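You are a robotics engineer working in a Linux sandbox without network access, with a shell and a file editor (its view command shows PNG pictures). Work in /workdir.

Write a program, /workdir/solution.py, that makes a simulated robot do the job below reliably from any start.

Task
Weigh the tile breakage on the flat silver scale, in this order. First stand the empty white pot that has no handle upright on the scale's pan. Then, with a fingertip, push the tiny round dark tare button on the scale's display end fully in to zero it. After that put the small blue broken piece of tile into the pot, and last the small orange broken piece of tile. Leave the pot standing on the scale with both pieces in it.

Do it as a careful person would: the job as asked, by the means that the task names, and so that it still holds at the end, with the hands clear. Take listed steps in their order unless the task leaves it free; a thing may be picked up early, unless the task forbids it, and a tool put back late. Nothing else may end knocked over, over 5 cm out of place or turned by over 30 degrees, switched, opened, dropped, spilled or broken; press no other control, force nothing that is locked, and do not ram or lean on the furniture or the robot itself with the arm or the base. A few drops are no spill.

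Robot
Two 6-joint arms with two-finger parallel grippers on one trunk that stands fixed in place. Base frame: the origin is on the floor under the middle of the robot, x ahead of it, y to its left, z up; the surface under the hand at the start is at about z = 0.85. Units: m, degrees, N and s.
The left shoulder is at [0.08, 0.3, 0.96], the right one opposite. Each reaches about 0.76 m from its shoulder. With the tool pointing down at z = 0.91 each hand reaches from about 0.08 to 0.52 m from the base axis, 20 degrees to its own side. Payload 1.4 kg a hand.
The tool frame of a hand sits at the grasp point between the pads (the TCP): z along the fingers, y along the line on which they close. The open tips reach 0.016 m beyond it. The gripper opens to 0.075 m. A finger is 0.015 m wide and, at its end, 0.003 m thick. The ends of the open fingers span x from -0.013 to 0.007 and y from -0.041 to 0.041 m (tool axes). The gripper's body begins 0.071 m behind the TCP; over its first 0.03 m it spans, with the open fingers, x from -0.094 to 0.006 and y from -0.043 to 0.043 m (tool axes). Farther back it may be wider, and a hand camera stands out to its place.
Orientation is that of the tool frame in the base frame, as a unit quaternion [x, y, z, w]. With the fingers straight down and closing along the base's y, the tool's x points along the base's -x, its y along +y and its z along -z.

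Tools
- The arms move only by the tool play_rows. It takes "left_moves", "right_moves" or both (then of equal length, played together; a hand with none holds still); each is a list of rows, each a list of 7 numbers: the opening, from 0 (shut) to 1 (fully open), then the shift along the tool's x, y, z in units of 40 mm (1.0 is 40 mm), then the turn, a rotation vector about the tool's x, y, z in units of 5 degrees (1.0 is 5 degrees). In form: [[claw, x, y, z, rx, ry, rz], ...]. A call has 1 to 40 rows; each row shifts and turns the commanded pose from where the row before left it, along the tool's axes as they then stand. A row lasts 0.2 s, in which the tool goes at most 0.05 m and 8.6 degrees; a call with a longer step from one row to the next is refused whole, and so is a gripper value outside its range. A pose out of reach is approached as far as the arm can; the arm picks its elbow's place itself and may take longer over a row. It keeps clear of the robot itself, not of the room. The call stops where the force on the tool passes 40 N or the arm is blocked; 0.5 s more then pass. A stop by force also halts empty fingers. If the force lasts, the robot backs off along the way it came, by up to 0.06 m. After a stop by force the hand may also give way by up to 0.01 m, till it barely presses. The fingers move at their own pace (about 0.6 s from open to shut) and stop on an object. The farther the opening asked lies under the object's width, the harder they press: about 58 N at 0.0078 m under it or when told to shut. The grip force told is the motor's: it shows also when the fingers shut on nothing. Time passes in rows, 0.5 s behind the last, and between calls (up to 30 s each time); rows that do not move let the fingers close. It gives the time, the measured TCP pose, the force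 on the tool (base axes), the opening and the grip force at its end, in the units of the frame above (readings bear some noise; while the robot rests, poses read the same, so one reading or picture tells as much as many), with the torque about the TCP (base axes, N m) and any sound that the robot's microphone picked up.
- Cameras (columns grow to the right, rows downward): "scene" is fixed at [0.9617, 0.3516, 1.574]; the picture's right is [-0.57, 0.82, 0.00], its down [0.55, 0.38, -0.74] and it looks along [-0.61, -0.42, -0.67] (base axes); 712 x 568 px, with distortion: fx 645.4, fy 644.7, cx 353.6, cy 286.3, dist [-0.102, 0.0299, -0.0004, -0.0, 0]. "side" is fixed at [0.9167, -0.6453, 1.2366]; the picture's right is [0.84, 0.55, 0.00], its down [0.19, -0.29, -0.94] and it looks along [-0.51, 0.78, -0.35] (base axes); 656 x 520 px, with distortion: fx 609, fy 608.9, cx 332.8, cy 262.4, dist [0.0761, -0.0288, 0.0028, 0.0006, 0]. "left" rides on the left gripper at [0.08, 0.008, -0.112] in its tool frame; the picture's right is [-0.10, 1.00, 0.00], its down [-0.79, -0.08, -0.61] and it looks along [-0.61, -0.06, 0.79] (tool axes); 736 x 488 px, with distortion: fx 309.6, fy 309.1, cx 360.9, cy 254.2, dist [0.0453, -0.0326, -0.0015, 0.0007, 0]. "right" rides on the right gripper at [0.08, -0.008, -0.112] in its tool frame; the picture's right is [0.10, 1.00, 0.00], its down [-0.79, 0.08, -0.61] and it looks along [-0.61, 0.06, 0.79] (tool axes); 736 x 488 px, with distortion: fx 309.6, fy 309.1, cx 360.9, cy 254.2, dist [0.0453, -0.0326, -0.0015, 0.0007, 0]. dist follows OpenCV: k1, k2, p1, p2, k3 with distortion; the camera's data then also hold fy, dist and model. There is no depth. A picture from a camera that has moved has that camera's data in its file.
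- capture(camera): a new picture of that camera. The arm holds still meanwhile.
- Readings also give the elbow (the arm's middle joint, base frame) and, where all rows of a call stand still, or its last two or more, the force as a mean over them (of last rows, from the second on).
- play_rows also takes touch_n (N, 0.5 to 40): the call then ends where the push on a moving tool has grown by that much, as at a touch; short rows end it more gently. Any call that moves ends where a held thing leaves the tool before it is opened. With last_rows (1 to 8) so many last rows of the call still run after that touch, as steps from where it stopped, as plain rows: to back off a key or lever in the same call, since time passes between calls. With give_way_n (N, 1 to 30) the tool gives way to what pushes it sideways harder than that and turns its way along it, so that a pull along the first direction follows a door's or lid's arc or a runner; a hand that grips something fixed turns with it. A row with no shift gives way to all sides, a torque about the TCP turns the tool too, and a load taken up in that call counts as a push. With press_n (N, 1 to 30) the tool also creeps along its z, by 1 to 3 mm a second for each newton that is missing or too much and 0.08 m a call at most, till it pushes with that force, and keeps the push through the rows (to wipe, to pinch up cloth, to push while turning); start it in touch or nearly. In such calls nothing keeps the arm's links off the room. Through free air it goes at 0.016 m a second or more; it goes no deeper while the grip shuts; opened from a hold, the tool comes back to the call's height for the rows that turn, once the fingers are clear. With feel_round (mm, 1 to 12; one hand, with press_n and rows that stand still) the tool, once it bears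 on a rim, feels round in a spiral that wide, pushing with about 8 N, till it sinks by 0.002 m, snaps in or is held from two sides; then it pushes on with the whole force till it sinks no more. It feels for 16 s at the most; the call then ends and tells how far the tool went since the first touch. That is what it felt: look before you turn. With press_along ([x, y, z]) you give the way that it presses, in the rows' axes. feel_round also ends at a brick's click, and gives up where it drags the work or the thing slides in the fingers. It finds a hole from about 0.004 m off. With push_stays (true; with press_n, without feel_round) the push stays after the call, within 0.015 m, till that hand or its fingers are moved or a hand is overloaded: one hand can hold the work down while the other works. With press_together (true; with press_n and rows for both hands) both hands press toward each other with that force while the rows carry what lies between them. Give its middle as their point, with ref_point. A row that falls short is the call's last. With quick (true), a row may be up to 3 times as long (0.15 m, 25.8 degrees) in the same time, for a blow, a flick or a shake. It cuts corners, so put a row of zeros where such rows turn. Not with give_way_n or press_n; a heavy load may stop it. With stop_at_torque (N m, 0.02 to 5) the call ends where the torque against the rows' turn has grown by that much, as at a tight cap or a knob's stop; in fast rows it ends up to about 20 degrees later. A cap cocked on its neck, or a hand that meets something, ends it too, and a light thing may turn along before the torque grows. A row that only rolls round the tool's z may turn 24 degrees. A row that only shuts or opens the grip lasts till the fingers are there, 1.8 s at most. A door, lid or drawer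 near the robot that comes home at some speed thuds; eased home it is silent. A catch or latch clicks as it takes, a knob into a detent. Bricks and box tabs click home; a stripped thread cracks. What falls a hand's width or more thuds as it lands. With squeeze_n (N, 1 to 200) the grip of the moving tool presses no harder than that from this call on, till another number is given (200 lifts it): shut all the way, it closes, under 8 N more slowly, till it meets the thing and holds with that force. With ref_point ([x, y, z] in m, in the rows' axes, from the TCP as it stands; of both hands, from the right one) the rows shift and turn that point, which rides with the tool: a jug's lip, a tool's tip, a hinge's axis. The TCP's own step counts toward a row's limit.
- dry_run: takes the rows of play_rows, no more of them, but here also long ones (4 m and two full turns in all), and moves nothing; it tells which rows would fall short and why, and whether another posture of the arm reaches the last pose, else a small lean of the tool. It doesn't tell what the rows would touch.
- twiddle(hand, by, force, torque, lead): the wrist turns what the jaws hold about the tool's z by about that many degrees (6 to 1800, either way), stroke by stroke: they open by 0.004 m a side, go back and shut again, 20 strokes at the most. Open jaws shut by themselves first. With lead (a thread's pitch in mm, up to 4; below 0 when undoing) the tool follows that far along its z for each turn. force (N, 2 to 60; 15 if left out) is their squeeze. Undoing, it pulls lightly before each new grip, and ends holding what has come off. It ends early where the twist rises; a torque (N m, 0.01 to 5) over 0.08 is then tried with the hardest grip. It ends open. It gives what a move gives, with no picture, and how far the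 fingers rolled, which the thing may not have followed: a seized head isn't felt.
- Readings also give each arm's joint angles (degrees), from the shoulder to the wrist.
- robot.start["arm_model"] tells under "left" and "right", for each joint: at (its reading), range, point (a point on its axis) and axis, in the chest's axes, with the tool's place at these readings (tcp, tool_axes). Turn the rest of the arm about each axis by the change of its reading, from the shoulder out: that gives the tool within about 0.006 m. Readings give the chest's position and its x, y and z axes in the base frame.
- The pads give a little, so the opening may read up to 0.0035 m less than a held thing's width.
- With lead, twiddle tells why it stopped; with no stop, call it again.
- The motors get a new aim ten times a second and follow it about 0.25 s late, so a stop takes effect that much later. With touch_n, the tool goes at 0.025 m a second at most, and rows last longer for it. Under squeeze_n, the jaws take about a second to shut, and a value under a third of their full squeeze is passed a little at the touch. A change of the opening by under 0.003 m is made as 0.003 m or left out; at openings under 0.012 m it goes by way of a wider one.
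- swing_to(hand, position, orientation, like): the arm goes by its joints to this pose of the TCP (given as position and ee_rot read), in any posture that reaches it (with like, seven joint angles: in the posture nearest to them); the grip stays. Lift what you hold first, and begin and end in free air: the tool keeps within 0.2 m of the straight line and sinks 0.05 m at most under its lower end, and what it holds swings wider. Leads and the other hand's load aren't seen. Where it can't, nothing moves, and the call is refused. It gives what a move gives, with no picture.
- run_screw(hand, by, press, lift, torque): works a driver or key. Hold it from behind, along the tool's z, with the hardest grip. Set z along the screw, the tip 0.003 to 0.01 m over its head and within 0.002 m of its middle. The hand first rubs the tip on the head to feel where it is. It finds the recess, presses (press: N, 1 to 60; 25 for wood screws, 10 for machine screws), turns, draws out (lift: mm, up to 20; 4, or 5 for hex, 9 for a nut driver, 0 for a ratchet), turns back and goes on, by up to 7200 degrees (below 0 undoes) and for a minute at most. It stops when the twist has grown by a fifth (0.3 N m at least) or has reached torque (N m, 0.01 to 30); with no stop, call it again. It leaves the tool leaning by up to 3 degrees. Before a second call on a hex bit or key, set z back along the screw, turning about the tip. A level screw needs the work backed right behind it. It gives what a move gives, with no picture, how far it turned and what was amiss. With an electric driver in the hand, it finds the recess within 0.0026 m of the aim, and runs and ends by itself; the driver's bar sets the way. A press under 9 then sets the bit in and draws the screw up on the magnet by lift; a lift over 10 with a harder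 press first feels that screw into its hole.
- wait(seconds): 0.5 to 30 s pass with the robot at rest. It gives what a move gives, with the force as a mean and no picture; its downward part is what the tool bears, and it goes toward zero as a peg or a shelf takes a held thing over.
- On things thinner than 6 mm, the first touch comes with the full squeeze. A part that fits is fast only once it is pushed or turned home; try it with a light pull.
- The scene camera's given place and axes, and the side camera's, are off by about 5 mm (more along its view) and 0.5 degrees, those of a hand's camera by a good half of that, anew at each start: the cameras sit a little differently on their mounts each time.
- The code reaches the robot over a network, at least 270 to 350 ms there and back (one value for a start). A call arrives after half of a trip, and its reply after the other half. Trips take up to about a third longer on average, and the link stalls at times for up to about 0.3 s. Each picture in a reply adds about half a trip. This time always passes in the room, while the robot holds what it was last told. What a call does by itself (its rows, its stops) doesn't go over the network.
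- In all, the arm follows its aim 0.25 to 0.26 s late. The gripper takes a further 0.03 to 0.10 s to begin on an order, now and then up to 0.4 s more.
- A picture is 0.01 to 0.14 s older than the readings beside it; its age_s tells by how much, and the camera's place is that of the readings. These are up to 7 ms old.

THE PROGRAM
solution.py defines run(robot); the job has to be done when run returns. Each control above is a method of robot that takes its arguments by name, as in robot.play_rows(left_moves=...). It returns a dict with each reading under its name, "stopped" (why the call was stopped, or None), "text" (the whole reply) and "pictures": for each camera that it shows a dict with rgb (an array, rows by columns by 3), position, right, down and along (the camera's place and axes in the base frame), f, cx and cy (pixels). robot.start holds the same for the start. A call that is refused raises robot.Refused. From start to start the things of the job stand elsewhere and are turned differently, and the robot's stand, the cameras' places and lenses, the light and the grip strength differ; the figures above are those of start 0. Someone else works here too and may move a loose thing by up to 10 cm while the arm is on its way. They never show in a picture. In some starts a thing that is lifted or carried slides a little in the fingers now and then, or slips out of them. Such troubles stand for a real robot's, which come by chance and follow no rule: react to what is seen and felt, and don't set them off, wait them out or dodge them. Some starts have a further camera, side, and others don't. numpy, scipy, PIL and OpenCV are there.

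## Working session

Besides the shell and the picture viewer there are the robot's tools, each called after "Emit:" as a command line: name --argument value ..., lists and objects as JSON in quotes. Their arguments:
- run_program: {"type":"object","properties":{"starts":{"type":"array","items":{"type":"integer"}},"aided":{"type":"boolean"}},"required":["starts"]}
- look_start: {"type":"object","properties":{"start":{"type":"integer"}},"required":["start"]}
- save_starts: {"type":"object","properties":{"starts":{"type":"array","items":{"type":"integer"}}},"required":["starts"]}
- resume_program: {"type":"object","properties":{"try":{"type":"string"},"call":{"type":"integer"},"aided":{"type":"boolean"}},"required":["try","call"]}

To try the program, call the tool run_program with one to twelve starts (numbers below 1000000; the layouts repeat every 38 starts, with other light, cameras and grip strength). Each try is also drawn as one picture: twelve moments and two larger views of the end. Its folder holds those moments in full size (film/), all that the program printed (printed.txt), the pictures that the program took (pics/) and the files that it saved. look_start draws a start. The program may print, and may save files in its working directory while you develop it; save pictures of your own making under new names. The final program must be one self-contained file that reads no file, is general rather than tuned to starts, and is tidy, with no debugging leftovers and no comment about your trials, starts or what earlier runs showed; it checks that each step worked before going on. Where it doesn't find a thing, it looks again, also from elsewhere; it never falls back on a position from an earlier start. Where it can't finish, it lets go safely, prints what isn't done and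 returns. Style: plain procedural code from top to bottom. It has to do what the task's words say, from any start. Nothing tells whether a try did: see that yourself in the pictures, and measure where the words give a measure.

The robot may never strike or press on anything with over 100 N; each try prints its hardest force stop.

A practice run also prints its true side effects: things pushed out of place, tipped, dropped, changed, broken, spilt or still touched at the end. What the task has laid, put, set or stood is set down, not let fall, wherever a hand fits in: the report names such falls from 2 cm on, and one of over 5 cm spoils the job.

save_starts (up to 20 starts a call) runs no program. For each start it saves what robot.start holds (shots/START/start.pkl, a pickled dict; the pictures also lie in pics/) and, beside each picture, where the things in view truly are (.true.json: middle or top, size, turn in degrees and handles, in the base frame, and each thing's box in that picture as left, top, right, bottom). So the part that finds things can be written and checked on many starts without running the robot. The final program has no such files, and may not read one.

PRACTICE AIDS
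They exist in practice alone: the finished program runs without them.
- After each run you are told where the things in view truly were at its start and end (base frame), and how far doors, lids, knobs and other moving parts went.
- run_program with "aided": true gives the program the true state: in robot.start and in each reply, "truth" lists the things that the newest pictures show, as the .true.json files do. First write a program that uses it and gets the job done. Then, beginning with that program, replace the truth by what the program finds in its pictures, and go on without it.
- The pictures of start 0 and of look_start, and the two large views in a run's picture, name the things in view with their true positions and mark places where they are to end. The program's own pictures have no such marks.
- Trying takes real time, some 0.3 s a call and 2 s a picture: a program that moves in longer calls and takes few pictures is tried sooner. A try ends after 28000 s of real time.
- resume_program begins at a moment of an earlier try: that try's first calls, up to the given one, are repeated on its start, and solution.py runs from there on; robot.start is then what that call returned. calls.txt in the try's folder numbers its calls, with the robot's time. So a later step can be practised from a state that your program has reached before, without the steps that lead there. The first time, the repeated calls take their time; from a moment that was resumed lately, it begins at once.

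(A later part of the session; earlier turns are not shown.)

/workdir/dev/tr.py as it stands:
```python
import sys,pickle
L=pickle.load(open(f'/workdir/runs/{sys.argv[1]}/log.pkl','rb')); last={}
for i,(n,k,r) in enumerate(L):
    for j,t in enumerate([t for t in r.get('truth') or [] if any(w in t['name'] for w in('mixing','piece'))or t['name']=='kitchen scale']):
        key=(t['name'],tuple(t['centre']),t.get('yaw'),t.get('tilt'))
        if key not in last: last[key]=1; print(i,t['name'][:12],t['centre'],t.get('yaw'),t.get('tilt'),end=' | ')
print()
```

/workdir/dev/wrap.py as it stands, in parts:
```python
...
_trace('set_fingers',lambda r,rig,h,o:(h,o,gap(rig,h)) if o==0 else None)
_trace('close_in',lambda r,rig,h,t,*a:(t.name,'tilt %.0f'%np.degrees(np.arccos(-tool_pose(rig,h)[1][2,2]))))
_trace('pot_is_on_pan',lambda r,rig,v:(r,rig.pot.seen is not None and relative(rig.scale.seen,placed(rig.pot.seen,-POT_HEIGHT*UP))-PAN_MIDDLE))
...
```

Emit:
run_program --starts '[14,22,25,26,27,28,29,30,31,32,33,34]' --aided true

```text
start 14: the program crashed; ended at 118 s after 59 calls; force stops 0; side effects: none; picture: runs/011_start14/film.png
truly, at the start (base frame, m): mixing pot middle [0.501, 0.267, 0.908], turned 2.0 degrees; kitchen scale pan top [0.558, -0.05, 0.868], turned -90.0 degrees; kitchen scale tare button middle [0.454, -0.105, 0.869], slid to -0.0 (shut 0.0, open 0.002); broken tile piece middle [0.573, -0.257, 0.859], turned -1.0 degrees; broken tile piece middle [0.595, -0.342, 0.859], turned 120.0 degrees; kitchen scale middle [0.54, -0.05, 0.859], turned -90.0 degrees; sanding block middle [0.75, -0.37, 0.865], turned -5.0 degrees; cloth drawer middle [0.638, -0.07, 0.698], slid to 0.0 (shut 0.0, open 0.36); sample drawer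 middle [0.638, -0.54, 0.698], slid to 0.0 (shut 0.0, open 0.36); sponge middle [0.74, -0.5, 0.866]; flower tile middle [0.77, -0.15, 0.859], turned -92.0 degrees; tool drawer middle [0.638, 0.475, 0.698], slid to 0.0 (shut 0.0, open 0.36); paint brush middle [0.57, -0.7, 0.858], turned -85.0 degrees
truly, at the end (base frame, m): mixing pot middle [0.564, -0.05, 0.926], turned -36.0 degrees; kitchen scale pan top [0.558, -0.05, 0.868], turned -90.0 degrees; kitchen scale tare button middle [0.454, -0.105, 0.869], slid to -0.0 (shut 0.0, open 0.002); broken tile piece middle [0.573, -0.257, 0.859], turned -1.0 degrees; broken tile piece middle [0.595, -0.342, 0.859], turned 120.0 degrees; kitchen scale middle [0.54, -0.05, 0.859], turned -90.0 degrees; cloth drawer middle [0.638, -0.07, 0.698], slid to 0.0 (shut 0.0, open 0.36); flower tile middle [0.77, -0.15, 0.859], turned -92.0 degrees; ring stencil middle [0.78, 0.1, 0.883], turned -86.0 degrees; sanding block middle [0.75, -0.37, 0.865], turned -5.0 degrees
truly, parts that move: kitchen scale tare button slides from 0 (shut) to 2 (open) mm: -0 at the start, -0 to -0 on the way, -0 at the end; cloth drawer slides from 0 (shut) to 360 (open) mm: 0 at the start, 0 to 0 on the way, 0 at the end; sample drawer slides from 0 (shut) to 360 (open) mm: 0 at the start, 0 to 0 on the way, 0 at the end; tool drawer slides from 0 (shut) to 360 (open) mm: 0 at the start, 0 to 0 on the way, 0 at the end
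Setback: the pot is no longer where it was
Traceback (most recent call last):
  File "solution.py", line 1042, in run
    try: _run(_Spy(robot))
         ~~~~^^^^^^^^^^^^^
  File "solution.py", line 975, in run
    press_tare(rig)
    ~~~~~~~~~~^^^^^
  File "solution.py", line 772, in press_tare
    close_in(rig, hand, rig.scale, point, axes, (0.07, 0.035, 0.01), 0.004, watch=watch_pot)
    ~~~~~~~~^^^^^^^^^^^^^^^^^^^^^^^^^^^^^^^^^^^^^^^^^^^^^^^^^^^^^^^^^^^^^^^^^^^^^^^^^^^^^^^^
  File "solution.py", line 1017, in g
    s=show(r,*a,**k)
TypeError: <lambda>() got an unexpected keyword argument 'watch'

start 22: the program crashed; ended at 97 s after 46 calls; force stops 0; side effects: none; picture: runs/011_start22/film.png
truly, at the start (base frame, m): mixing pot middle [0.446, 0.213, 0.908], turned -167.0 degrees; kitchen scale pan top [0.508, -0.05, 0.868], turned -90.0 degrees; kitchen scale tare button middle [0.404, -0.105, 0.869], slid to -0.0 (shut 0.0, open 0.002); broken tile piece middle [0.442, -0.202, 0.859], turned 103.0 degrees; broken tile piece middle [0.506, -0.361, 0.859], turned -29.0 degrees; hand mould middle [0.74, 0.32, 0.867], turned -90.0 degrees; kitchen scale middle [0.49, -0.05, 0.859], turned -90.0 degrees; ring stencil middle [0.73, 0.1, 0.883], turned -86.0 degrees; sanding block middle [0.7, -0.37, 0.865], turned -5.0 degrees; unpressed blue-faced cake middle [0.72, 0.55, 0.863], turned -87.0 degrees; cloth drawer middle [0.588, -0.07, 0.698], slid to 0.0 (shut 0.0, open 0.36); sponge middle [0.69, -0.5, 0.866]; flower tile middle [0.72, -0.15, 0.859], turned -92.0 degrees; sample drawer middle [0.588, -0.54, 0.698], slid to 0.0 (shut 0.0, open 0.36); paint brush middle [0.52, -0.7, 0.858], turned -85.0 degrees
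truly, at the end (base frame, m): mixing pot middle [0.509, -0.046, 0.926], turned 161.0 degrees; kitchen scale pan top [0.508, -0.05, 0.868], turned -90.0 degrees; kitchen scale tare button middle [0.404, -0.105, 0.869], slid to -0.0 (shut 0.0, open 0.002); broken tile piece middle [0.442, -0.202, 0.859], turned 103.0 degrees; broken tile piece middle [0.506, -0.361, 0.859], turned -29.0 degrees; kitchen scale middle [0.49, -0.05, 0.859], turned -90.0 degrees; cloth drawer middle [0.588, -0.07, 0.698], slid to 0.0 (shut 0.0, open 0.36); flower tile middle [0.72, -0.15, 0.859], turned -92.0 degrees; ring stencil middle [0.73, 0.1, 0.883], turned -86.0 degrees; sanding block middle [0.7, -0.37, 0.865], turned -5.0 degrees
truly, parts that move: kitchen scale tare button slides from 0 (shut) to 2 (open) mm: -0 at the start, -0 to -0 on the way, -0 at the end; cloth drawer slides from 0 (shut) to 360 (open) mm: 0 at the start, 0 to 0 on the way, 0 at the end; sample drawer slides from 0 (shut) to 360 (open) mm: 0 at the start, 0 to 0 on the way, 0 at the end; tool drawer slides from 0 (shut) to 360 (open) mm: 0 at the start, 0 to 0 on the way, 0 at the end
Traceback (most recent call last):
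  File "solution.py", line 1042, in run
    try: _run(_Spy(robot))
         ~~~~^^^^^^^^^^^^^
  File "solution.py", line 975, in run
    press_tare(rig)
    ~~~~~~~~~~^^^^^
  File "solution.py", line 772, in press_tare
    close_in(rig, hand, rig.scale, point, axes, (0.07, 0.035, 0.01), 0.004, watch=watch_pot)
    ~~~~~~~~^^^^^^^^^^^^^^^^^^^^^^^^^^^^^^^^^^^^^^^^^^^^^^^^^^^^^^^^^^^^^^^^^^^^^^^^^^^^^^^^
  File "solution.py", line 1017, in g
    s=show(r,*a,**k)
TypeError: <lambda>() got an unexpected keyword argument 'watch'

start 25: the program crashed; ended at 111 s after 58 calls; force stops 0; side effects: none; picture: runs/011_start25/film.png
truly, at the start (base frame, m): mixing pot middle [0.508, 0.264, 0.908], turned 137.0 degrees; kitchen scale pan top [0.558, 0.0, 0.868], turned -90.0 degrees; kitchen scale tare button middle [0.454, -0.055, 0.869], slid to -0.0 (shut 0.0, open 0.002); broken tile piece middle [0.499, -0.164, 0.859], turned -86.0 degrees; broken tile piece middle [0.614, -0.248, 0.859], turned -19.0 degrees; kitchen scale middle [0.54, 0.0, 0.859], turned -90.0 degrees; sanding block middle [0.75, -0.32, 0.865], turned -5.0 degrees; sample drawer middle [0.638, -0.49, 0.698], slid to 0.0 (shut 0.0, open 0.36); sponge middle [0.74, -0.45, 0.866]; paint brush middle [0.57, -0.65, 0.858], turned -85.0 degrees; cloth drawer middle [0.638, -0.02, 0.698], slid to 0.0 (shut 0.0, open 0.36); flower tile middle [0.77, -0.1, 0.859], turned -92.0 degrees; tool drawer middle [0.638, 0.525, 0.698], slid to 0.0 (shut 0.0, open 0.36)
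truly, at the end (base frame, m): mixing pot middle [0.558, 0.007, 0.926], turned 110.0 degrees; kitchen scale pan top [0.558, 0.0, 0.868], turned -90.0 degrees; kitchen scale tare button middle [0.454, -0.055, 0.869], slid to -0.0 (shut 0.0, open 0.002); broken tile piece middle [0.499, -0.164, 0.859], turned -86.0 degrees; broken tile piece middle [0.614, -0.248, 0.859], turned -19.0 degrees; kitchen scale middle [0.54, 0.0, 0.859], turned -90.0 degrees; cloth drawer middle [0.638, -0.02, 0.698], slid to 0.0 (shut 0.0, open 0.36); flower tile middle [0.77, -0.1, 0.859], turned -92.0 degrees; ring stencil middle [0.78, 0.15, 0.883], turned -86.0 degrees; sanding block middle [0.75, -0.32, 0.865], turned -5.0 degrees
truly, parts that move: kitchen scale tare button slides from 0 (shut) to 2 (open) mm: -0 at the start, -0 to -0 on the way, -0 at the end; sample drawer slides from 0 (shut) to 360 (open) mm: 0 at the start, 0 to 0 on the way, 0 at the end; cloth drawer slides from 0 (shut) to 360 (open) mm: 0 at the start, 0 to 0 on the way, 0 at the end; tool drawer slides from 0 (shut) to 360 (open) mm: 0 at the start, 0 to 0 on the way, 0 at the end
Traceback (most recent call last):
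  File "solution.py", line 1042, in run
    try: _run(_Spy(robot))
         ~~~~^^^^^^^^^^^^^
  File "solution.py", line 975, in run
    press_tare(rig)
    ~~~~~~~~~~^^^^^
  File "solution.py", line 772, in press_tare
    close_in(rig, hand, rig.scale, point, axes, (0.07, 0.035, 0.01), 0.004, watch=watch_pot)
    ~~~~~~~~^^^^^^^^^^^^^^^^^^^^^^^^^^^^^^^^^^^^^^^^^^^^^^^^^^^^^^^^^^^^^^^^^^^^^^^^^^^^^^^^
  File "solution.py", line 1017, in g
    s=show(r,*a,**k)
TypeError: <lambda>() got an unexpected keyword argument 'watch'

start 26: the program crashed; ended at 132 s after 66 calls; force stops 0; side effects: none; picture: runs/011_start26/film.png
truly, at the start (base frame, m): mixing pot middle [0.588, 0.158, 0.908], turned 56.0 degrees; kitchen scale pan top [0.558, -0.05, 0.868], turned -90.0 degrees; kitchen scale tare button middle [0.454, -0.105, 0.869], slid to -0.0 (shut 0.0, open 0.002); broken tile piece middle [0.573, -0.216, 0.859], turned -153.0 degrees; broken tile piece middle [0.632, -0.301, 0.859], turned 168.0 degrees; kitchen scale middle [0.54, -0.05, 0.859], turned -90.0 degrees; tool drawer middle [0.638, 0.475, 0.698], slid to 0.0 (shut 0.0, open 0.36); sanding block middle [0.75, -0.37, 0.865], turned -5.0 degrees; cloth drawer middle [0.638, -0.07, 0.698], slid to 0.0 (shut 0.0, open 0.36); sample drawer middle [0.638, -0.54, 0.698], slid to 0.0 (shut 0.0, open 0.36); hand mould middle [0.79, 0.32, 0.867], turned -90.0 degrees; sponge middle [0.74, -0.5, 0.866]; flower tile middle [0.77, -0.15, 0.859], turned -92.0 degrees; ring stencil middle [0.78, 0.1, 0.883], turned -86.0 degrees; paint brush middle [0.57, -0.7, 0.858], turned -85.0 degrees
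truly, at the end (base frame, m): mixing pot middle [0.563, -0.048, 0.926], turned 23.0 degrees; kitchen scale pan top [0.558, -0.05, 0.868], turned -90.0 degrees; kitchen scale tare button middle [0.454, -0.105, 0.869], slid to -0.0 (shut 0.0, open 0.002); broken tile piece middle [0.573, -0.216, 0.859], turned -153.0 degrees; broken tile piece middle [0.632, -0.301, 0.859], turned 168.0 degrees; kitchen scale middle [0.54, -0.05, 0.859], turned -90.0 degrees; cloth drawer middle [0.638, -0.07, 0.698], slid to 0.0 (shut 0.0, open 0.36); flower tile middle [0.77, -0.15, 0.859], turned -92.0 degrees; ring stencil middle [0.78, 0.1, 0.883], turned -86.0 degrees; sanding block middle [0.75, -0.37, 0.865], turned -5.0 degrees
truly, parts that move: kitchen scale tare button slides from 0 (shut) to 2 (open) mm: -0 at the start, -0 to -0 on the way, -0 at the end; tool drawer slides from 0 (shut) to 360 (open) mm: 0 at the start, 0 to 0 on the way, 0 at the end; cloth drawer slides from 0 (shut) to 360 (open) mm: 0 at the start, 0 to 0 on the way, 0 at the end; sample drawer slides from 0 (shut) to 360 (open) mm: 0 at the start, 0 to 0 on the way, 0 at the end
Setback: the pot is no longer where it was
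Traceback (most recent call last):
  File "solution.py", line 1042, in run
    try: _run(_Spy(robot))
         ~~~~^^^^^^^^^^^^^
  File "solution.py", line 975, in run
    press_tare(rig)
    ~~~~~~~~~~^^^^^
  File "solution.py", line 772, in press_tare
    close_in(rig, hand, rig.scale, point, axes, (0.07, 0.035, 0.01), 0.004, watch=watch_pot)
    ~~~~~~~~^^^^^^^^^^^^^^^^^^^^^^^^^^^^^^^^^^^^^^^^^^^^^^^^^^^^^^^^^^^^^^^^^^^^^^^^^^^^^^^^
  File "solution.py", line 1017, in g
    s=show(r,*a,**k)
TypeError: <lambda>() got an unexpected keyword argument 'watch'

start 27: the program crashed; ended at 169 s after 92 calls; force stops 0; side effects: none; picture: runs/011_start27/film.png
truly, at the start (base frame, m): mixing pot middle [0.529, 0.113, 0.908], turned 6.0 degrees; kitchen scale pan top [0.558, -0.05, 0.868], turned -90.0 degrees; kitchen scale tare button middle [0.454, -0.105, 0.869], slid to -0.0 (shut 0.0, open 0.002); broken tile piece middle [0.44, -0.292, 0.859], turned -164.0 degrees; broken tile piece middle [0.554, -0.353, 0.859], turned -144.0 degrees; kitchen scale middle [0.54, -0.05, 0.859], turned -90.0 degrees; tool drawer middle [0.638, 0.475, 0.698], slid to 0.0 (shut 0.0, open 0.36); sanding block middle [0.75, -0.37, 0.865], turned -5.0 degrees; cloth drawer middle [0.638, -0.07, 0.698], slid to 0.0 (shut 0.0, open 0.36); sample drawer middle [0.638, -0.54, 0.698], slid to 0.0 (shut 0.0, open 0.36); hand mould middle [0.79, 0.32, 0.867], turned -90.0 degrees; sponge middle [0.74, -0.5, 0.866]; flower tile middle [0.77, -0.15, 0.859], turned -92.0 degrees; ring stencil middle [0.78, 0.1, 0.883], turned -86.0 degrees; paint brush middle [0.57, -0.7, 0.858], turned -85.0 degrees
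truly, at the end (base frame, m): mixing pot middle [0.563, -0.045, 0.926], turned -24.0 degrees; kitchen scale pan top [0.558, -0.05, 0.868], turned -90.0 degrees; kitchen scale tare button middle [0.454, -0.105, 0.869], slid to -0.0 (shut 0.0, open 0.002); broken tile piece middle [0.44, -0.292, 0.859], turned -164.0 degrees; broken tile piece middle [0.554, -0.353, 0.859], turned -144.0 degrees; kitchen scale middle [0.54, -0.05, 0.859], turned -90.0 degrees; cloth drawer middle [0.638, -0.07, 0.698], slid to 0.0 (shut 0.0, open 0.36); flower tile middle [0.77, -0.15, 0.859], turned -92.0 degrees; ring stencil middle [0.78, 0.1, 0.883], turned -86.0 degrees; sanding block middle [0.75, -0.37, 0.865], turned -5.0 degrees
truly, parts that move: kitchen scale tare button slides from 0 (shut) to 2 (open) mm: -0 at the start, -0 to -0 on the way, -0 at the end; tool drawer slides from 0 (shut) to 360 (open) mm: 0 at the start, 0 to 0 on the way, 0 at the end; cloth drawer slides from 0 (shut) to 360 (open) mm: 0 at the start, 0 to 0 on the way, 0 at the end; sample drawer slides from 0 (shut) to 360 (open) mm: 0 at the start, 0 to 0 on the way, 0 at the end
Setback: the pot is no longer where it was
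Traceback (most recent call last):
  File "solution.py", line 1042, in run
    try: _run(_Spy(robot))
         ~~~~^^^^^^^^^^^^^
  File "solution.py", line 975, in run
    press_tare(rig)
    ~~~~~~~~~~^^^^^
  File "solution.py", line 772, in press_tare
    close_in(rig, hand, rig.scale, point, axes, (0.07, 0.035, 0.01), 0.004, watch=watch_pot)
    ~~~~~~~~^^^^^^^^^^^^^^^^^^^^^^^^^^^^^^^^^^^^^^^^^^^^^^^^^^^^^^^^^^^^^^^^^^^^^^^^^^^^^^^^
  File "solution.py", line 1017, in g
    s=show(r,*a,**k)
TypeError: <lambda>() got an unexpected keyword argument 'watch'

start 28: the program crashed; ended at 101 s after 48 calls; force stops 0; side effects: none; picture: runs/011_start28/film.png
truly, at the start (base frame, m): mixing pot middle [0.512, 0.228, 0.908], turned 13.0 degrees; kitchen scale pan top [0.558, 0.0, 0.868], turned -90.0 degrees; kitchen scale tare button middle [0.454, -0.055, 0.869], slid to -0.0 (shut 0.0, open 0.002); broken tile piece middle [0.509, -0.149, 0.859], turned 18.0 degrees; broken tile piece middle [0.554, -0.26, 0.859], turned -17.0 degrees; kitchen scale middle [0.54, 0.0, 0.859], turned -90.0 degrees; sanding block middle [0.75, -0.32, 0.865], turned -5.0 degrees; sample drawer middle [0.638, -0.49, 0.698], slid to 0.0 (shut 0.0, open 0.36); sponge middle [0.74, -0.45, 0.866]; paint brush middle [0.57, -0.65, 0.858], turned -85.0 degrees; cloth drawer middle [0.638, -0.02, 0.698], slid to 0.0 (shut 0.0, open 0.36); flower tile middle [0.77, -0.1, 0.859], turned -92.0 degrees; tool drawer middle [0.638, 0.525, 0.698], slid to 0.0 (shut 0.0, open 0.36)
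truly, at the end (base frame, m): mixing pot middle [0.561, 0.003, 0.926], turned -15.0 degrees; kitchen scale pan top [0.558, 0.0, 0.868], turned -90.0 degrees; kitchen scale tare button middle [0.454, -0.055, 0.869], slid to -0.0 (shut 0.0, open 0.002); broken tile piece middle [0.509, -0.149, 0.859], turned 18.0 degrees; broken tile piece middle [0.554, -0.26, 0.859], turned -17.0 degrees; kitchen scale middle [0.54, 0.0, 0.859], turned -90.0 degrees; cloth drawer middle [0.638, -0.02, 0.698], slid to 0.0 (shut 0.0, open 0.36); flower tile middle [0.77, -0.1, 0.859], turned -92.0 degrees; ring stencil middle [0.78, 0.15, 0.883], turned -86.0 degrees; sanding block middle [0.75, -0.32, 0.865], turned -5.0 degrees
truly, parts that move: kitchen scale tare button slides from 0 (shut) to 2 (open) mm: -0 at the start, -0 to -0 on the way, -0 at the end; sample drawer slides from 0 (shut) to 360 (open) mm: 0 at the start, 0 to 0 on the way, 0 at the end; cloth drawer slides from 0 (shut) to 360 (open) mm: 0 at the start, 0 to 0 on the way, 0 at the end; tool drawer slides from 0 (shut) to 360 (open) mm: 0 at the start, 0 to 0 on the way, 0 at the end
Traceback (most recent call last):
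  File "solution.py", line 1042, in run
    try: _run(_Spy(robot))
         ~~~~^^^^^^^^^^^^^
  File "solution.py", line 975, in run
    press_tare(rig)
    ~~~~~~~~~~^^^^^
  File "solution.py", line 772, in press_tare
    close_in(rig, hand, rig.scale, point, axes, (0.07, 0.035, 0.01), 0.004, watch=watch_pot)
    ~~~~~~~~^^^^^^^^^^^^^^^^^^^^^^^^^^^^^^^^^^^^^^^^^^^^^^^^^^^^^^^^^^^^^^^^^^^^^^^^^^^^^^^^
  File "solution.py", line 1017, in g
    s=show(r,*a,**k)
TypeError: <lambda>() got an unexpected keyword argument 'watch'

start 29: the program crashed; ended at 100 s after 48 calls; force stops 0; side effects: none; picture: runs/011_start29/film.png
truly, at the start (base frame, m): mixing pot middle [0.467, 0.214, 0.908], turned 137.0 degrees; kitchen scale pan top [0.558, -0.05, 0.868], turned -90.0 degrees; kitchen scale tare button middle [0.454, -0.105, 0.869], slid to -0.0 (shut 0.0, open 0.002); broken tile piece middle [0.509, -0.199, 0.859], turned -112.0 degrees; broken tile piece middle [0.605, -0.368, 0.859], turned 99.0 degrees; kitchen scale middle [0.54, -0.05, 0.859], turned -90.0 degrees; sanding block middle [0.75, -0.37, 0.865], turned -5.0 degrees; cloth drawer middle [0.638, -0.07, 0.698], slid to 0.0 (shut 0.0, open 0.36); sample drawer middle [0.638, -0.54, 0.698], slid to 0.0 (shut 0.0, open 0.36); sponge middle [0.74, -0.5, 0.866]; flower tile middle [0.77, -0.15, 0.859], turned -92.0 degrees; tool drawer middle [0.638, 0.475, 0.698], slid to 0.0 (shut 0.0, open 0.36); paint brush middle [0.57, -0.7, 0.858], turned -85.0 degrees
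truly, at the end (base frame, m): mixing pot middle [0.562, -0.047, 0.926], turned 105.0 degrees; kitchen scale pan top [0.558, -0.05, 0.868], turned -90.0 degrees; kitchen scale tare button middle [0.454, -0.105, 0.869], slid to -0.0 (shut 0.0, open 0.002); broken tile piece middle [0.509, -0.199, 0.859], turned -112.0 degrees; broken tile piece middle [0.605, -0.368, 0.859], turned 99.0 degrees; kitchen scale middle [0.54, -0.05, 0.859], turned -90.0 degrees; cloth drawer middle [0.638, -0.07, 0.698], slid to 0.0 (shut 0.0, open 0.36); flower tile middle [0.77, -0.15, 0.859], turned -92.0 degrees; ring stencil middle [0.78, 0.1, 0.883], turned -86.0 degrees; sanding block middle [0.75, -0.37, 0.865], turned -5.0 degrees
truly, parts that move: kitchen scale tare button slides from 0 (shut) to 2 (open) mm: -0 at the start, -0 to -0 on the way, -0 at the end; cloth drawer slides from 0 (shut) to 360 (open) mm: 0 at the start, 0 to 0 on the way, 0 at the end; sample drawer slides from 0 (shut) to 360 (open) mm: 0 at the start, 0 to 0 on the way, 0 at the end; tool drawer slides from 0 (shut) to 360 (open) mm: 0 at the start, 0 to 0 on the way, 0 at the end
Traceback (most recent call last):
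  File "solution.py", line 1042, in run
    try: _run(_Spy(robot))
         ~~~~^^^^^^^^^^^^^
  File "solution.py", line 975, in run
    press_tare(rig)
    ~~~~~~~~~~^^^^^
  File "solution.py", line 772, in press_tare
    close_in(rig, hand, rig.scale, point, axes, (0.07, 0.035, 0.01), 0.004, watch=watch_pot)
    ~~~~~~~~^^^^^^^^^^^^^^^^^^^^^^^^^^^^^^^^^^^^^^^^^^^^^^^^^^^^^^^^^^^^^^^^^^^^^^^^^^^^^^^^
  File "solution.py", line 1017, in g
    s=show(r,*a,**k)
TypeError: <lambda>() got an unexpected keyword argument 'watch'

start 30: the program crashed; ended at 99 s after 47 calls; force stops 0; side effects: none; picture: runs/011_start30/film.png
truly, at the start (base frame, m): mixing pot middle [0.453, 0.28, 0.908], turned -97.0 degrees; kitchen scale pan top [0.508, -0.05, 0.868], turned -90.0 degrees; kitchen scale tare button middle [0.404, -0.105, 0.869], slid to -0.0 (shut 0.0, open 0.002); broken tile piece middle [0.42, -0.18, 0.859], turned -174.0 degrees; broken tile piece middle [0.543, -0.344, 0.859], turned -100.0 degrees; kitchen scale middle [0.49, -0.05, 0.859], turned -90.0 degrees; sanding block middle [0.7, -0.37, 0.865], turned -5.0 degrees; tool drawer middle [0.588, 0.475, 0.698], slid to 0.0 (shut 0.0, open 0.36); sponge middle [0.69, -0.5, 0.866]; cloth drawer middle [0.588, -0.07, 0.698], slid to 0.0 (shut 0.0, open 0.36); sample drawer middle [0.588, -0.54, 0.698], slid to 0.0 (shut 0.0, open 0.36); flower tile middle [0.72, -0.15, 0.859], turned -92.0 degrees; unpressed blue-faced cake middle [0.72, 0.55, 0.863], turned -87.0 degrees; paint brush middle [0.52, -0.7, 0.858], turned -85.0 degrees
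truly, at the end (base frame, m): mixing pot middle [0.51, -0.045, 0.926], turned -137.0 degrees; kitchen scale pan top [0.508, -0.05, 0.868], turned -90.0 degrees; kitchen scale tare button middle [0.404, -0.105, 0.869], slid to -0.0 (shut 0.0, open 0.002); broken tile piece middle [0.42, -0.18, 0.859], turned -174.0 degrees; broken tile piece middle [0.543, -0.344, 0.859], turned -100.0 degrees; kitchen scale middle [0.49, -0.05, 0.859], turned -90.0 degrees; cloth drawer middle [0.588, -0.07, 0.698], slid to 0.0 (shut 0.0, open 0.36); flower tile middle [0.72, -0.15, 0.859], turned -92.0 degrees; ring stencil middle [0.73, 0.1, 0.883], turned -86.0 degrees; sanding block middle [0.7, -0.37, 0.865], turned -5.0 degrees
truly, parts that move: kitchen scale tare button slides from 0 (shut) to 2 (open) mm: -0 at the start, -0 to -0 on the way, -0 at the end; tool drawer slides from 0 (shut) to 360 (open) mm: 0 at the start, 0 to 0 on the way, 0 at the end; cloth drawer slides from 0 (shut) to 360 (open) mm: 0 at the start, 0 to 0 on the way, 0 at the end; sample drawer slides from 0 (shut) to 360 (open) mm: 0 at the start, 0 to 0 on the way, 0 at the end
Traceback (most recent call last):
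  File "solution.py", line 1042, in run
    try: _run(_Spy(robot))
         ~~~~^^^^^^^^^^^^^
  File "solution.py", line 975, in run
    press_tare(rig)
    ~~~~~~~~~~^^^^^
  File "solution.py", line 772, in press_tare
    close_in(rig, hand, rig.scale, point, axes, (0.07, 0.035, 0.01), 0.004, watch=watch_pot)
    ~~~~~~~~^^^^^^^^^^^^^^^^^^^^^^^^^^^^^^^^^^^^^^^^^^^^^^^^^^^^^^^^^^^^^^^^^^^^^^^^^^^^^^^^
  File "solution.py", line 1017, in g
    s=show(r,*a,**k)
TypeError: <lambda>() got an unexpected keyword argument 'watch'

start 31: the program crashed; ended at 120 s after 63 calls; force stops 0; side effects: none; picture: runs/011_start31/film.png
truly, at the start (base frame, m): mixing pot middle [0.59, 0.167, 0.908], turned -103.0 degrees; kitchen scale pan top [0.608, -0.1, 0.868], turned -90.0 degrees; kitchen scale tare button middle [0.504, -0.155, 0.869], slid to -0.0 (shut 0.0, open 0.002); broken tile piece middle [0.552, -0.265, 0.859], turned -151.0 degrees; broken tile piece middle [0.613, -0.372, 0.859], turned -76.0 degrees; kitchen scale middle [0.59, -0.1, 0.859], turned -90.0 degrees; tool drawer middle [0.688, 0.425, 0.698], slid to 0.0 (shut 0.0, open 0.36); cloth drawer middle [0.688, -0.12, 0.698], slid to 0.0 (shut 0.0, open 0.36); sanding block middle [0.8, -0.42, 0.865], turned -5.0 degrees; flower tile middle [0.82, -0.2, 0.859], turned -92.0 degrees; hand mould middle [0.84, 0.27, 0.867], turned -90.0 degrees
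truly, at the end (base frame, m): mixing pot middle [0.615, -0.089, 0.926], turned -126.0 degrees; kitchen scale pan top [0.608, -0.1, 0.868], turned -90.0 degrees; kitchen scale tare button middle [0.504, -0.155, 0.869], slid to -0.0 (shut 0.0, open 0.002); broken tile piece middle [0.552, -0.265, 0.859], turned -151.0 degrees; broken tile piece middle [0.613, -0.372, 0.859], turned -76.0 degrees; kitchen scale middle [0.59, -0.1, 0.859], turned -90.0 degrees; cloth drawer middle [0.688, -0.12, 0.698], slid to 0.0 (shut 0.0, open 0.36); flower tile middle [0.82, -0.2, 0.859], turned -92.0 degrees; ring stencil middle [0.83, 0.05, 0.883], turned -86.0 degrees; sanding block middle [0.8, -0.42, 0.865], turned -5.0 degrees
truly, parts that move: kitchen scale tare button slides from 0 (shut) to 2 (open) mm: -0 at the start, -0 to -0 on the way, -0 at the end; tool drawer slides from 0 (shut) to 360 (open) mm: 0 at the start, 0 to 0 on the way, 0 at the end; cloth drawer slides from 0 (shut) to 360 (open) mm: 0 at the start, 0 to 0 on the way, 0 at the end
Traceback (most recent call last):
  File "solution.py", line 1042, in run
    try: _run(_Spy(robot))
         ~~~~^^^^^^^^^^^^^
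  File "solution.py", line 975, in run
    press_tare(rig)
    ~~~~~~~~~~^^^^^
  File "solution.py", line 772, in press_tare
    close_in(rig, hand, rig.scale, point, axes, (0.07, 0.035, 0.01), 0.004, watch=watch_pot)
    ~~~~~~~~^^^^^^^^^^^^^^^^^^^^^^^^^^^^^^^^^^^^^^^^^^^^^^^^^^^^^^^^^^^^^^^^^^^^^^^^^^^^^^^^
  File "solution.py", line 1017, in g
    s=show(r,*a,**k)
TypeError: <lambda>() got an unexpected keyword argument 'watch'

start 32: the program crashed; ended at 108 s after 55 calls; force stops 0; side effects: none; picture: runs/011_start32/film.png
truly, at the start (base frame, m): mixing pot middle [0.606, 0.139, 0.908], turned -152.0 degrees; kitchen scale pan top [0.608, -0.05, 0.868], turned -90.0 degrees; kitchen scale tare button middle [0.504, -0.105, 0.869], slid to -0.0 (shut 0.0, open 0.002); broken tile piece middle [0.49, -0.249, 0.859], turned -169.0 degrees; broken tile piece middle [0.631, -0.301, 0.859], turned -57.0 degrees; kitchen scale middle [0.59, -0.05, 0.859], turned -90.0 degrees; tool drawer middle [0.688, 0.475, 0.698], slid to 0.0 (shut 0.0, open 0.36); sanding block middle [0.8, -0.37, 0.865], turned -5.0 degrees; cloth drawer middle [0.688, -0.07, 0.698], slid to 0.0 (shut 0.0, open 0.36); sample drawer middle [0.688, -0.54, 0.698], slid to 0.0 (shut 0.0, open 0.36); sponge middle [0.79, -0.5, 0.866]; hand mould middle [0.84, 0.32, 0.867], turned -90.0 degrees
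truly, at the end (base frame, m): mixing pot middle [0.617, -0.049, 0.926], turned -166.0 degrees; kitchen scale pan top [0.608, -0.05, 0.868], turned -90.0 degrees; kitchen scale tare button middle [0.504, -0.105, 0.869], slid to -0.0 (shut 0.0, open 0.002); broken tile piece middle [0.49, -0.249, 0.859], turned -169.0 degrees; broken tile piece middle [0.631, -0.301, 0.859], turned -57.0 degrees; kitchen scale middle [0.59, -0.05, 0.859], turned -90.0 degrees; cloth drawer middle [0.688, -0.07, 0.698], slid to 0.0 (shut 0.0, open 0.36); flower tile middle [0.82, -0.15, 0.859], turned -92.0 degrees; ring stencil middle [0.83, 0.1, 0.883], turned -86.0 degrees; sanding block middle [0.8, -0.37, 0.865], turned -5.0 degrees
truly, parts that move: kitchen scale tare button slides from 0 (shut) to 2 (open) mm: -0 at the start, -0 to -0 on the way, -0 at the end; tool drawer slides from 0 (shut) to 360 (open) mm: 0 at the start, 0 to 0 on the way, 0 at the end; cloth drawer slides from 0 (shut) to 360 (open) mm: 0 at the start, 0 to 0 on the way, 0 at the end; sample drawer slides from 0 (shut) to 360 (open) mm: 0 at the start, 0 to 0 on the way, 0 at the end
Traceback (most recent call last):
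  File "solution.py", line 1042, in run
    try: _run(_Spy(robot))
         ~~~~^^^^^^^^^^^^^
  File "solution.py", line 975, in run
    press_tare(rig)
    ~~~~~~~~~~^^^^^
  File "solution.py", line 772, in press_tare
    close_in(rig, hand, rig.scale, point, axes, (0.07, 0.035, 0.01), 0.004, watch=watch_pot)
    ~~~~~~~~^^^^^^^^^^^^^^^^^^^^^^^^^^^^^^^^^^^^^^^^^^^^^^^^^^^^^^^^^^^^^^^^^^^^^^^^^^^^^^^^
  File "solution.py", line 1017, in g
    s=show(r,*a,**k)
TypeError: <lambda>() got an unexpected keyword argument 'watch'

start 33: the program crashed; ended at 103 s after 54 calls; force stops 0; side effects: none; picture: runs/011_start33/film.png
truly, at the start (base frame, m): mixing pot middle [0.512, 0.29, 0.908], turned -58.0 degrees; kitchen scale pan top [0.558, -0.05, 0.868], turned -90.0 degrees; kitchen scale tare button middle [0.454, -0.105, 0.869], slid to -0.0 (shut 0.0, open 0.002); broken tile piece middle [0.456, -0.206, 0.859], turned -121.0 degrees; broken tile piece middle [0.63, -0.331, 0.859], turned 176.0 degrees; kitchen scale middle [0.54, -0.05, 0.859], turned -90.0 degrees; sanding block middle [0.75, -0.37, 0.865], turned -5.0 degrees; cloth drawer middle [0.638, -0.07, 0.698], slid to 0.0 (shut 0.0, open 0.36); sample drawer middle [0.638, -0.54, 0.698], slid to 0.0 (shut 0.0, open 0.36); sponge middle [0.74, -0.5, 0.866]; flower tile middle [0.77, -0.15, 0.859], turned -92.0 degrees; tool drawer middle [0.638, 0.475, 0.698], slid to 0.0 (shut 0.0, open 0.36); paint brush middle [0.57, -0.7, 0.858], turned -85.0 degrees
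truly, at the end (base frame, m): mixing pot middle [0.568, -0.048, 0.926], turned -92.0 degrees; kitchen scale pan top [0.558, -0.05, 0.868], turned -90.0 degrees; kitchen scale tare button middle [0.454, -0.105, 0.869], slid to -0.0 (shut 0.0, open 0.002); broken tile piece middle [0.456, -0.206, 0.859], turned -121.0 degrees; broken tile piece middle [0.63, -0.331, 0.859], turned 176.0 degrees; kitchen scale middle [0.54, -0.05, 0.859], turned -90.0 degrees; cloth drawer middle [0.638, -0.07, 0.698], slid to 0.0 (shut 0.0, open 0.36); flower tile middle [0.77, -0.15, 0.859], turned -92.0 degrees; ring stencil middle [0.78, 0.1, 0.883], turned -86.0 degrees; sanding block middle [0.75, -0.37, 0.865], turned -5.0 degrees
truly, parts that move: kitchen scale tare button slides from 0 (shut) to 2 (open) mm: -0 at the start, -0 to -0 on the way, -0 at the end; cloth drawer slides from 0 (shut) to 360 (open) mm: 0 at the start, 0 to 0 on the way, 0 at the end; sample drawer slides from 0 (shut) to 360 (open) mm: 0 at the start, 0 to 0 on the way, 0 at the end; tool drawer slides from 0 (shut) to 360 (open) mm: 0 at the start, 0 to 0 on the way, 0 at the end
Traceback (most recent call last):
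  File "solution.py", line 1042, in run
    try: _run(_Spy(robot))
         ~~~~^^^^^^^^^^^^^
  File "solution.py", line 975, in run
    press_tare(rig)
    ~~~~~~~~~~^^^^^
  File "solution.py", line 772, in press_tare
    close_in(rig, hand, rig.scale, point, axes, (0.07, 0.035, 0.01), 0.004, watch=watch_pot)
    ~~~~~~~~^^^^^^^^^^^^^^^^^^^^^^^^^^^^^^^^^^^^^^^^^^^^^^^^^^^^^^^^^^^^^^^^^^^^^^^^^^^^^^^^
  File "solution.py", line 1017, in g
    s=show(r,*a,**k)
TypeError: <lambda>() got an unexpected keyword argument 'watch'

start 34: the program ran to its end; ended at 364 s after 200 calls; force stops 0; side effects: none; picture: runs/011_start34/film.png
truly, at the start (base frame, m): mixing pot middle [0.509, 0.261, 0.908], turned 8.0 degrees; kitchen scale pan top [0.558, 0.0, 0.868], turned -90.0 degrees; kitchen scale tare button middle [0.454, -0.055, 0.869], slid to -0.0 (shut 0.0, open 0.002); broken tile piece middle [0.512, -0.168, 0.859], turned -76.0 degrees; broken tile piece middle [0.526, -0.31, 0.859], turned -93.0 degrees; kitchen scale middle [0.54, 0.0, 0.859], turned -90.0 degrees; sanding block middle [0.75, -0.32, 0.865], turned -5.0 degrees; sample drawer middle [0.638, -0.49, 0.698], slid to 0.0 (shut 0.0, open 0.36); sponge middle [0.74, -0.45, 0.866]; paint brush middle [0.57, -0.65, 0.858], turned -85.0 degrees; cloth drawer middle [0.638, -0.02, 0.698], slid to 0.0 (shut 0.0, open 0.36); flower tile middle [0.77, -0.1, 0.859], turned -92.0 degrees; tool drawer middle [0.638, 0.525, 0.698], slid to 0.0 (shut 0.0, open 0.36)
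truly, at the end (base frame, m): mixing pot middle [0.511, 0.265, 0.908], turned -28.0 degrees; kitchen scale pan top [0.558, 0.0, 0.868], turned -90.0 degrees; kitchen scale tare button middle [0.454, -0.055, 0.869], slid to -0.0 (shut 0.0, open 0.002); broken tile piece middle [0.512, -0.168, 0.859], turned -76.0 degrees; broken tile piece middle [0.526, -0.31, 0.859], turned -93.0 degrees; paint brush middle [0.57, -0.65, 0.858], turned -85.0 degrees
truly, parts that move: kitchen scale tare button slides from 0 (shut) to 2 (open) mm: -0 at the start, -0 to -0 on the way, -0 at the end; sample drawer slides from 0 (shut) to 360 (open) mm: 0 at the start, 0 to 0 on the way, 0 at the end; cloth drawer slides from 0 (shut) to 360 (open) mm: 0 at the start, 0 to 0 on the way, 0 at the end; tool drawer slides from 0 (shut) to 360 (open) mm: 0 at the start, 0 to 0 on the way, 0 at the end
Setback: the pot does not come down on the pan
Setback: the pot is not to be seen in the hand
Setback: the pot is not to be seen in the hand
Setback: the left hand fell short
Setback: the left hand fell short
Setback: the left hand fell short
Setback: the left hand fell short
Setback: the left hand fell short
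Setback: the left hand fell short
Setback: the left hand fell short
Setback: the left hand fell short
Setback: the left hand fell short
Setback: the left hand fell short
Setback: the left hand fell short
Setback: the left hand fell short
Setback: the left hand fell short
The hands are not clear yet: the left hand fell short
Not done: stand the pot on the scale; zero the scale; put the blue piece into the pot; put the orange piece into the pot
```

```bash
cd /workdir; sed -i "s/lambda r,rig,h,t,\*a:(t.name/lambda r,rig,h,t,*a,**k:(t.name/" dev/wrap.py; sed -n '9,60p' runs/011_start34/notes.txt | cut -c1-150; python3 dev/tr.py 011_start34 | sed 's/mixing pot//g' | cut -c1-2500
```

```text
[10] fit spot scale q 0.89 moved [7.3, 7.9, 12.3] yaw 0.6 lean [3.2, -1.7]
[11] fit spot scale q 0.86 moved [-0.2, -0.4, 0.5] yaw -0.1 lean [3.3, -1.6]
[11] fit spot pot q 0.43 moved [73.7, 57.9, -25.8] yaw 2.1 lean [5.1, -1.4]
[11] search pot [([0.614, 0.052], 0.42), ([0.606, 0.155], 0.31), ([0.691, -0.117], 0.21)]
[11] pot_is_on_pan False False
[13] fit spot pot q 0.94 moved [-13.0, -3.4, -19.3] yaw -3.4 lean [0.8, 5.3]
[17] fit spot pot q 0.91 moved [2.5, 5.7, -6.0] yaw -1.7 lean [0.9, 4.3]
[20] fit spot pot q 0.87 moved [0.7, -0.4, 0.2] yaw -2.2 lean [0.8, 4.4]
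[20] close_in pot tilt 35
[24] set_fingers left 0.0 0.0052
[28] fit spot scale q 0.84 moved [0.7, 0.7, -1.3] yaw 0.3 lean [3.8, -1.4]
[28] fit stand_pot pot q 0.87 moved [6.8, -4.5, 34.9] yaw -3.6 lean [-0.6, -6.7]
[33] fit spot scale q 0.81 moved [-0.5, -0.7, 2.1] yaw -0.1 lean [3.9, -2.1]
[33] fit stand_pot pot q 0.80 moved [-9.4, -1.3, 6.3] yaw -3.8 lean [3.0, -1.2]
[48] fit spot scale q 0.88 moved [0.8, -0.2, -1.7] yaw -0.3 lean [3.7, -1.6]
[48] fit spot pot q 0.44 moved [81.5, 64.0, -28.8] yaw 1.9 lean [5.7, -2.0]
[48] search pot [([0.584, 0.048], 0.38), ([0.463, -0.048], 0.25), ([0.4, -0.014], 0.24)]
[48] pot_is_on_pan False [-0.0647, 0.2437, -0.0538]
[50] fit spot pot q 0.95 moved [-2.9, -5.5, 3.0] yaw 2.0 lean [0.7, 5.3]
[54] fit spot pot q 0.91 moved [3.0, 6.3, -5.4] yaw -1.3 lean [0.9, 4.2]
[57] fit spot pot q 0.87 moved [0.8, 0.1, 0.0] yaw -2.0 lean [0.7, 4.3]
[57] close_in pot tilt 35
[61] set_fingers left 0.0 0.0044
[65] fit spot scale q 0.83 moved [-0.7, 0.1, 0.3] yaw 0.3 lean [3.8, -1.1]
[65] fit stand_pot pot q 0.28 moved [19.0, 2.4, 19.1] yaw 0.6 lean [0.1, -6.6]
[77] fit spot scale q 0.90 moved [-0.0, -0.7, 0.9] yaw -0.3 lean [3.4, -1.5]
[77] fit spot pot q 0.38 moved [29.6, 37.9, -6.5] yaw 2.2 lean [3.1, -0.0]
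[77] search pot [([0.637, 0.073], 0.42), ([0.4, -0.032], 0.25), ([0.748, 0.136], 0.18)]
[77] pot_is_on_pan False [-0.0635, 0.2451, -0.0533]
[79] fit spot pot q 0.94 moved [2.2, -5.4, 2.5] yaw 0.6 lean [0.7, 5.3]
[83] fit spot pot q 0.93 moved [3.4, 5.6, -5.6] yaw -4.8 lean [0.9, 4.1]
[86] fit spot pot q 0.87 moved [1.7, 1.0, 0.4] yaw 2.3 lean [0.5, 4.1]
[86] close_in pot tilt 35
[91] set_fingers left 0.0 0.004
[95] fit spot scale q 0.82 moved [0.7, -0.0, -0.5] yaw 0.1 lean [3.7, -1.7]
[95] fit stand_pot pot q 0.44 moved [1.4, -4.7, 40.6] yaw -4.8 lean [-0.7, -7.1]
[107] fit spot scale q 0.90 moved [-0.8, -0.9, 1.1] yaw -0.1 lean [3.1, -1.5]
[107] fit spot pot q 0.39 moved [29.2, 37.3, -6.8] yaw 0.2 lean [2.7, -0.1]
[107] search pot [([0.588, 0.049], 0.38), ([0.399, -0.024], 0.2), ([0.749, 0.136], 0.17)]
[107] pot_is_on_pan False [-0.0567, 0.2468, -0.0522]
[110] fit spot pot q 0.94 moved [-3.4, -3.2, 1.7] yaw 0.0 lean [0.7, 5.3]
[114] fit spot pot q 0.95 moved [2.6, 2.8, -4.5] yaw 2.5 lean [0.6, 4.0]
[118] fit spot pot q 0.86 moved [1.0, 0.5, -0.1] yaw -1.3 lean [0.8, 4.3]
[118] close_in pot tilt 34
[123] set_fingers left 0.0 0.0056
[138] fit spot scale q 0.89 moved [0.5, 0.1, -0.5] yaw -0.0 lean [3.3, -1.6]
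[138] fit spot pot q 0.38 moved [29.2, 37.6, -6.5] yaw 0.7 lean [2.7, 0.0]
[138] search pot [([0.588, 0.048], 0.38), ([0.39, -0.06], 0.32), ([0.399, -0.023], 0.22)]
[138] pot_is_on_pan False [-0.0581, 0.2471, -0.053]
[141] fit spot pot q 0.93 moved [-5.6, -2.8, 2.4] yaw -2.2 lean [0.9, 5.3]
[146] fit spot pot q 0.91 moved [2.3, 1.8, -4.0] yaw -2.8 lean [0.7, 3.8]
[149] fit spot pot q 0.87 moved [1.6, 1.9, 0.1] yaw -3.4 lean [0.7, 4.0]
0  [0.509, 0.261, 0.908] 8.0 0 | 0 broken tile  [0.512, -0.168, 0.859] -76.0 0 | 0 broken tile  [0.526, -0.31, 0.859] -93.0 0 | 0 kitchen scal [0.54, 0.0, 0.859] -90.0 0 | 24  [0.504, 0.263, 0.908] 2.0 0 | 25  [0.499, 0.263, 0.935] 2.0 2 | 26  [0.502, 0.263, 0.942] 2.0 1 | 27  [0.568, 0.011, 0.972] -24.0 7 | 28  [0.569, 0.011, 0.971] -24.0 7 | 29  [0.531, 0.016, 0.93] -25.0 6 | 30  [0.536, 0.014, 0.927] -24.0 2 | 31  [0.537, 0.013, 0.926] -25.0 0 | 32  [0.54, 0.01, 0.926] -25.0 0 | 34  [0.54, 0.009, 0.926] -25.0 1 | 35  [0.527, 0.011, 0.928] -25.0 4 | 36  [0.529, 0.011, 0.928] -25.0 3 | 37  [0.535, 0.008, 0.937] -25.0 1 | 38  [0.505, 0.262, 0.954] -1.0 1 | 39  [0.5, 0.261, 0.929] -1.0 1 | 40  [0.503, 0.262, 0.911] -1.0 2 | 41  [0.507, 0.262, 0.908] -1.0 1 | 42  [0.509, 0.262, 0.908] -1.0 0 | 61  [0.502, 0.265, 0.908] -10.0 0 | 62  [0.498, 0.266, 0.938] -10.0 2 | 63  [0.502, 0.267, 0.945] -10.0 1 | 64  [0.566, 0.021, 0.976] -34.0 6 | 65  [0.568, 0.021, 0.982] -34.0 7 | 66  [0.552, 0.026, 0.954] -34.0 4 | 67  [0.456, 0.238, 0.911] -11.0 6 | 68  [0.491, 0.273, 0.918] -9.0 1 | 69  [0.511, 0.269, 0.911] -10.0 5 | 70  [0.511, 0.267, 0.911] -10.0 5 | 72  [0.515, 0.263, 0.908] -9.0 0 | 91  [0.509, 0.265, 0.911] -17.0 3 | 92  [0.508, 0.265, 0.947] -17.0 3 | 93  [0.509, 0.265, 0.954] -17.0 3 | 94  [0.57, 0.037, 0.979] -38.0 7 | 95  [0.571, 0.037, 0.978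] -38.0 8 | 96  [0.463, 0.249, 0.918] -16.0 3 | 97  [0.504, 0.265, 0.932] -15.0 4 | 98  [0.515, 0.267, 0.918] -16.0 4 | 99  [0.513, 0.266, 0.91] -16.0 4 | 101  [0.515, 0.265, 0.908] -15.0 0 | 123  [0.508, 0.266, 0.908] -23.0 1 | 124  [0.504, 0.265, 0.94] -23.0 2 | 125  [0.507, 0.266, 0.948] -23.0 2 | 126  [0.582, 0.058, 0.988] -43.0 4 | 127  [0.469, 0.244, 0.943] -23.0 1 | 128  [0.498, 0.27, 0.929] -23.0 2 | 129  [0.508, 0.271, 0.915] -23.0 1 | 130  [0.514, 0.268, 0.913] -23.0 1 | 131  [0.512, 0.266, 0.908] -22.0 1 | 132  [0.512, 0.265, 0.908] -22.0 0 | 153  [0.506, 0.265, 0.909] -29.0 1 | 154  [0.503, 0.265, 0.944] -29.0 2 | 155  [0.506, 0.266, 0.948] -29.0 2 | 156  [0.582, 0.107, 0.975] -45.0 3 | 157  [0.588, 0.106, 1.009] -45.0 9 | 158  [0.43, 0.225, 0.916] -29.0 2 | 159  [0.434, 0.226, 0.923] -29.0 3 | 160  [0.467, 0.231, 0.957] -29.0 4 | 161  [0.469, 0.23, 0.954] -29.0 4 | 162  [0.467, 0.229, 0.952] -29.0 4 | 163  [0.487, 0.274, 0.952] -28.0 3 | 164  [0.504, 0.274, 0.923] -29.0 3 | 165  [0.513, 0.269, 0.915] -29.0 1 | 166  [0.512, 0.266, 0.908] -28.0 1 | 167  [0.51, 0.266, 0.908] -28.0 1 | 168  [0.511, 0.265, 0.90
```

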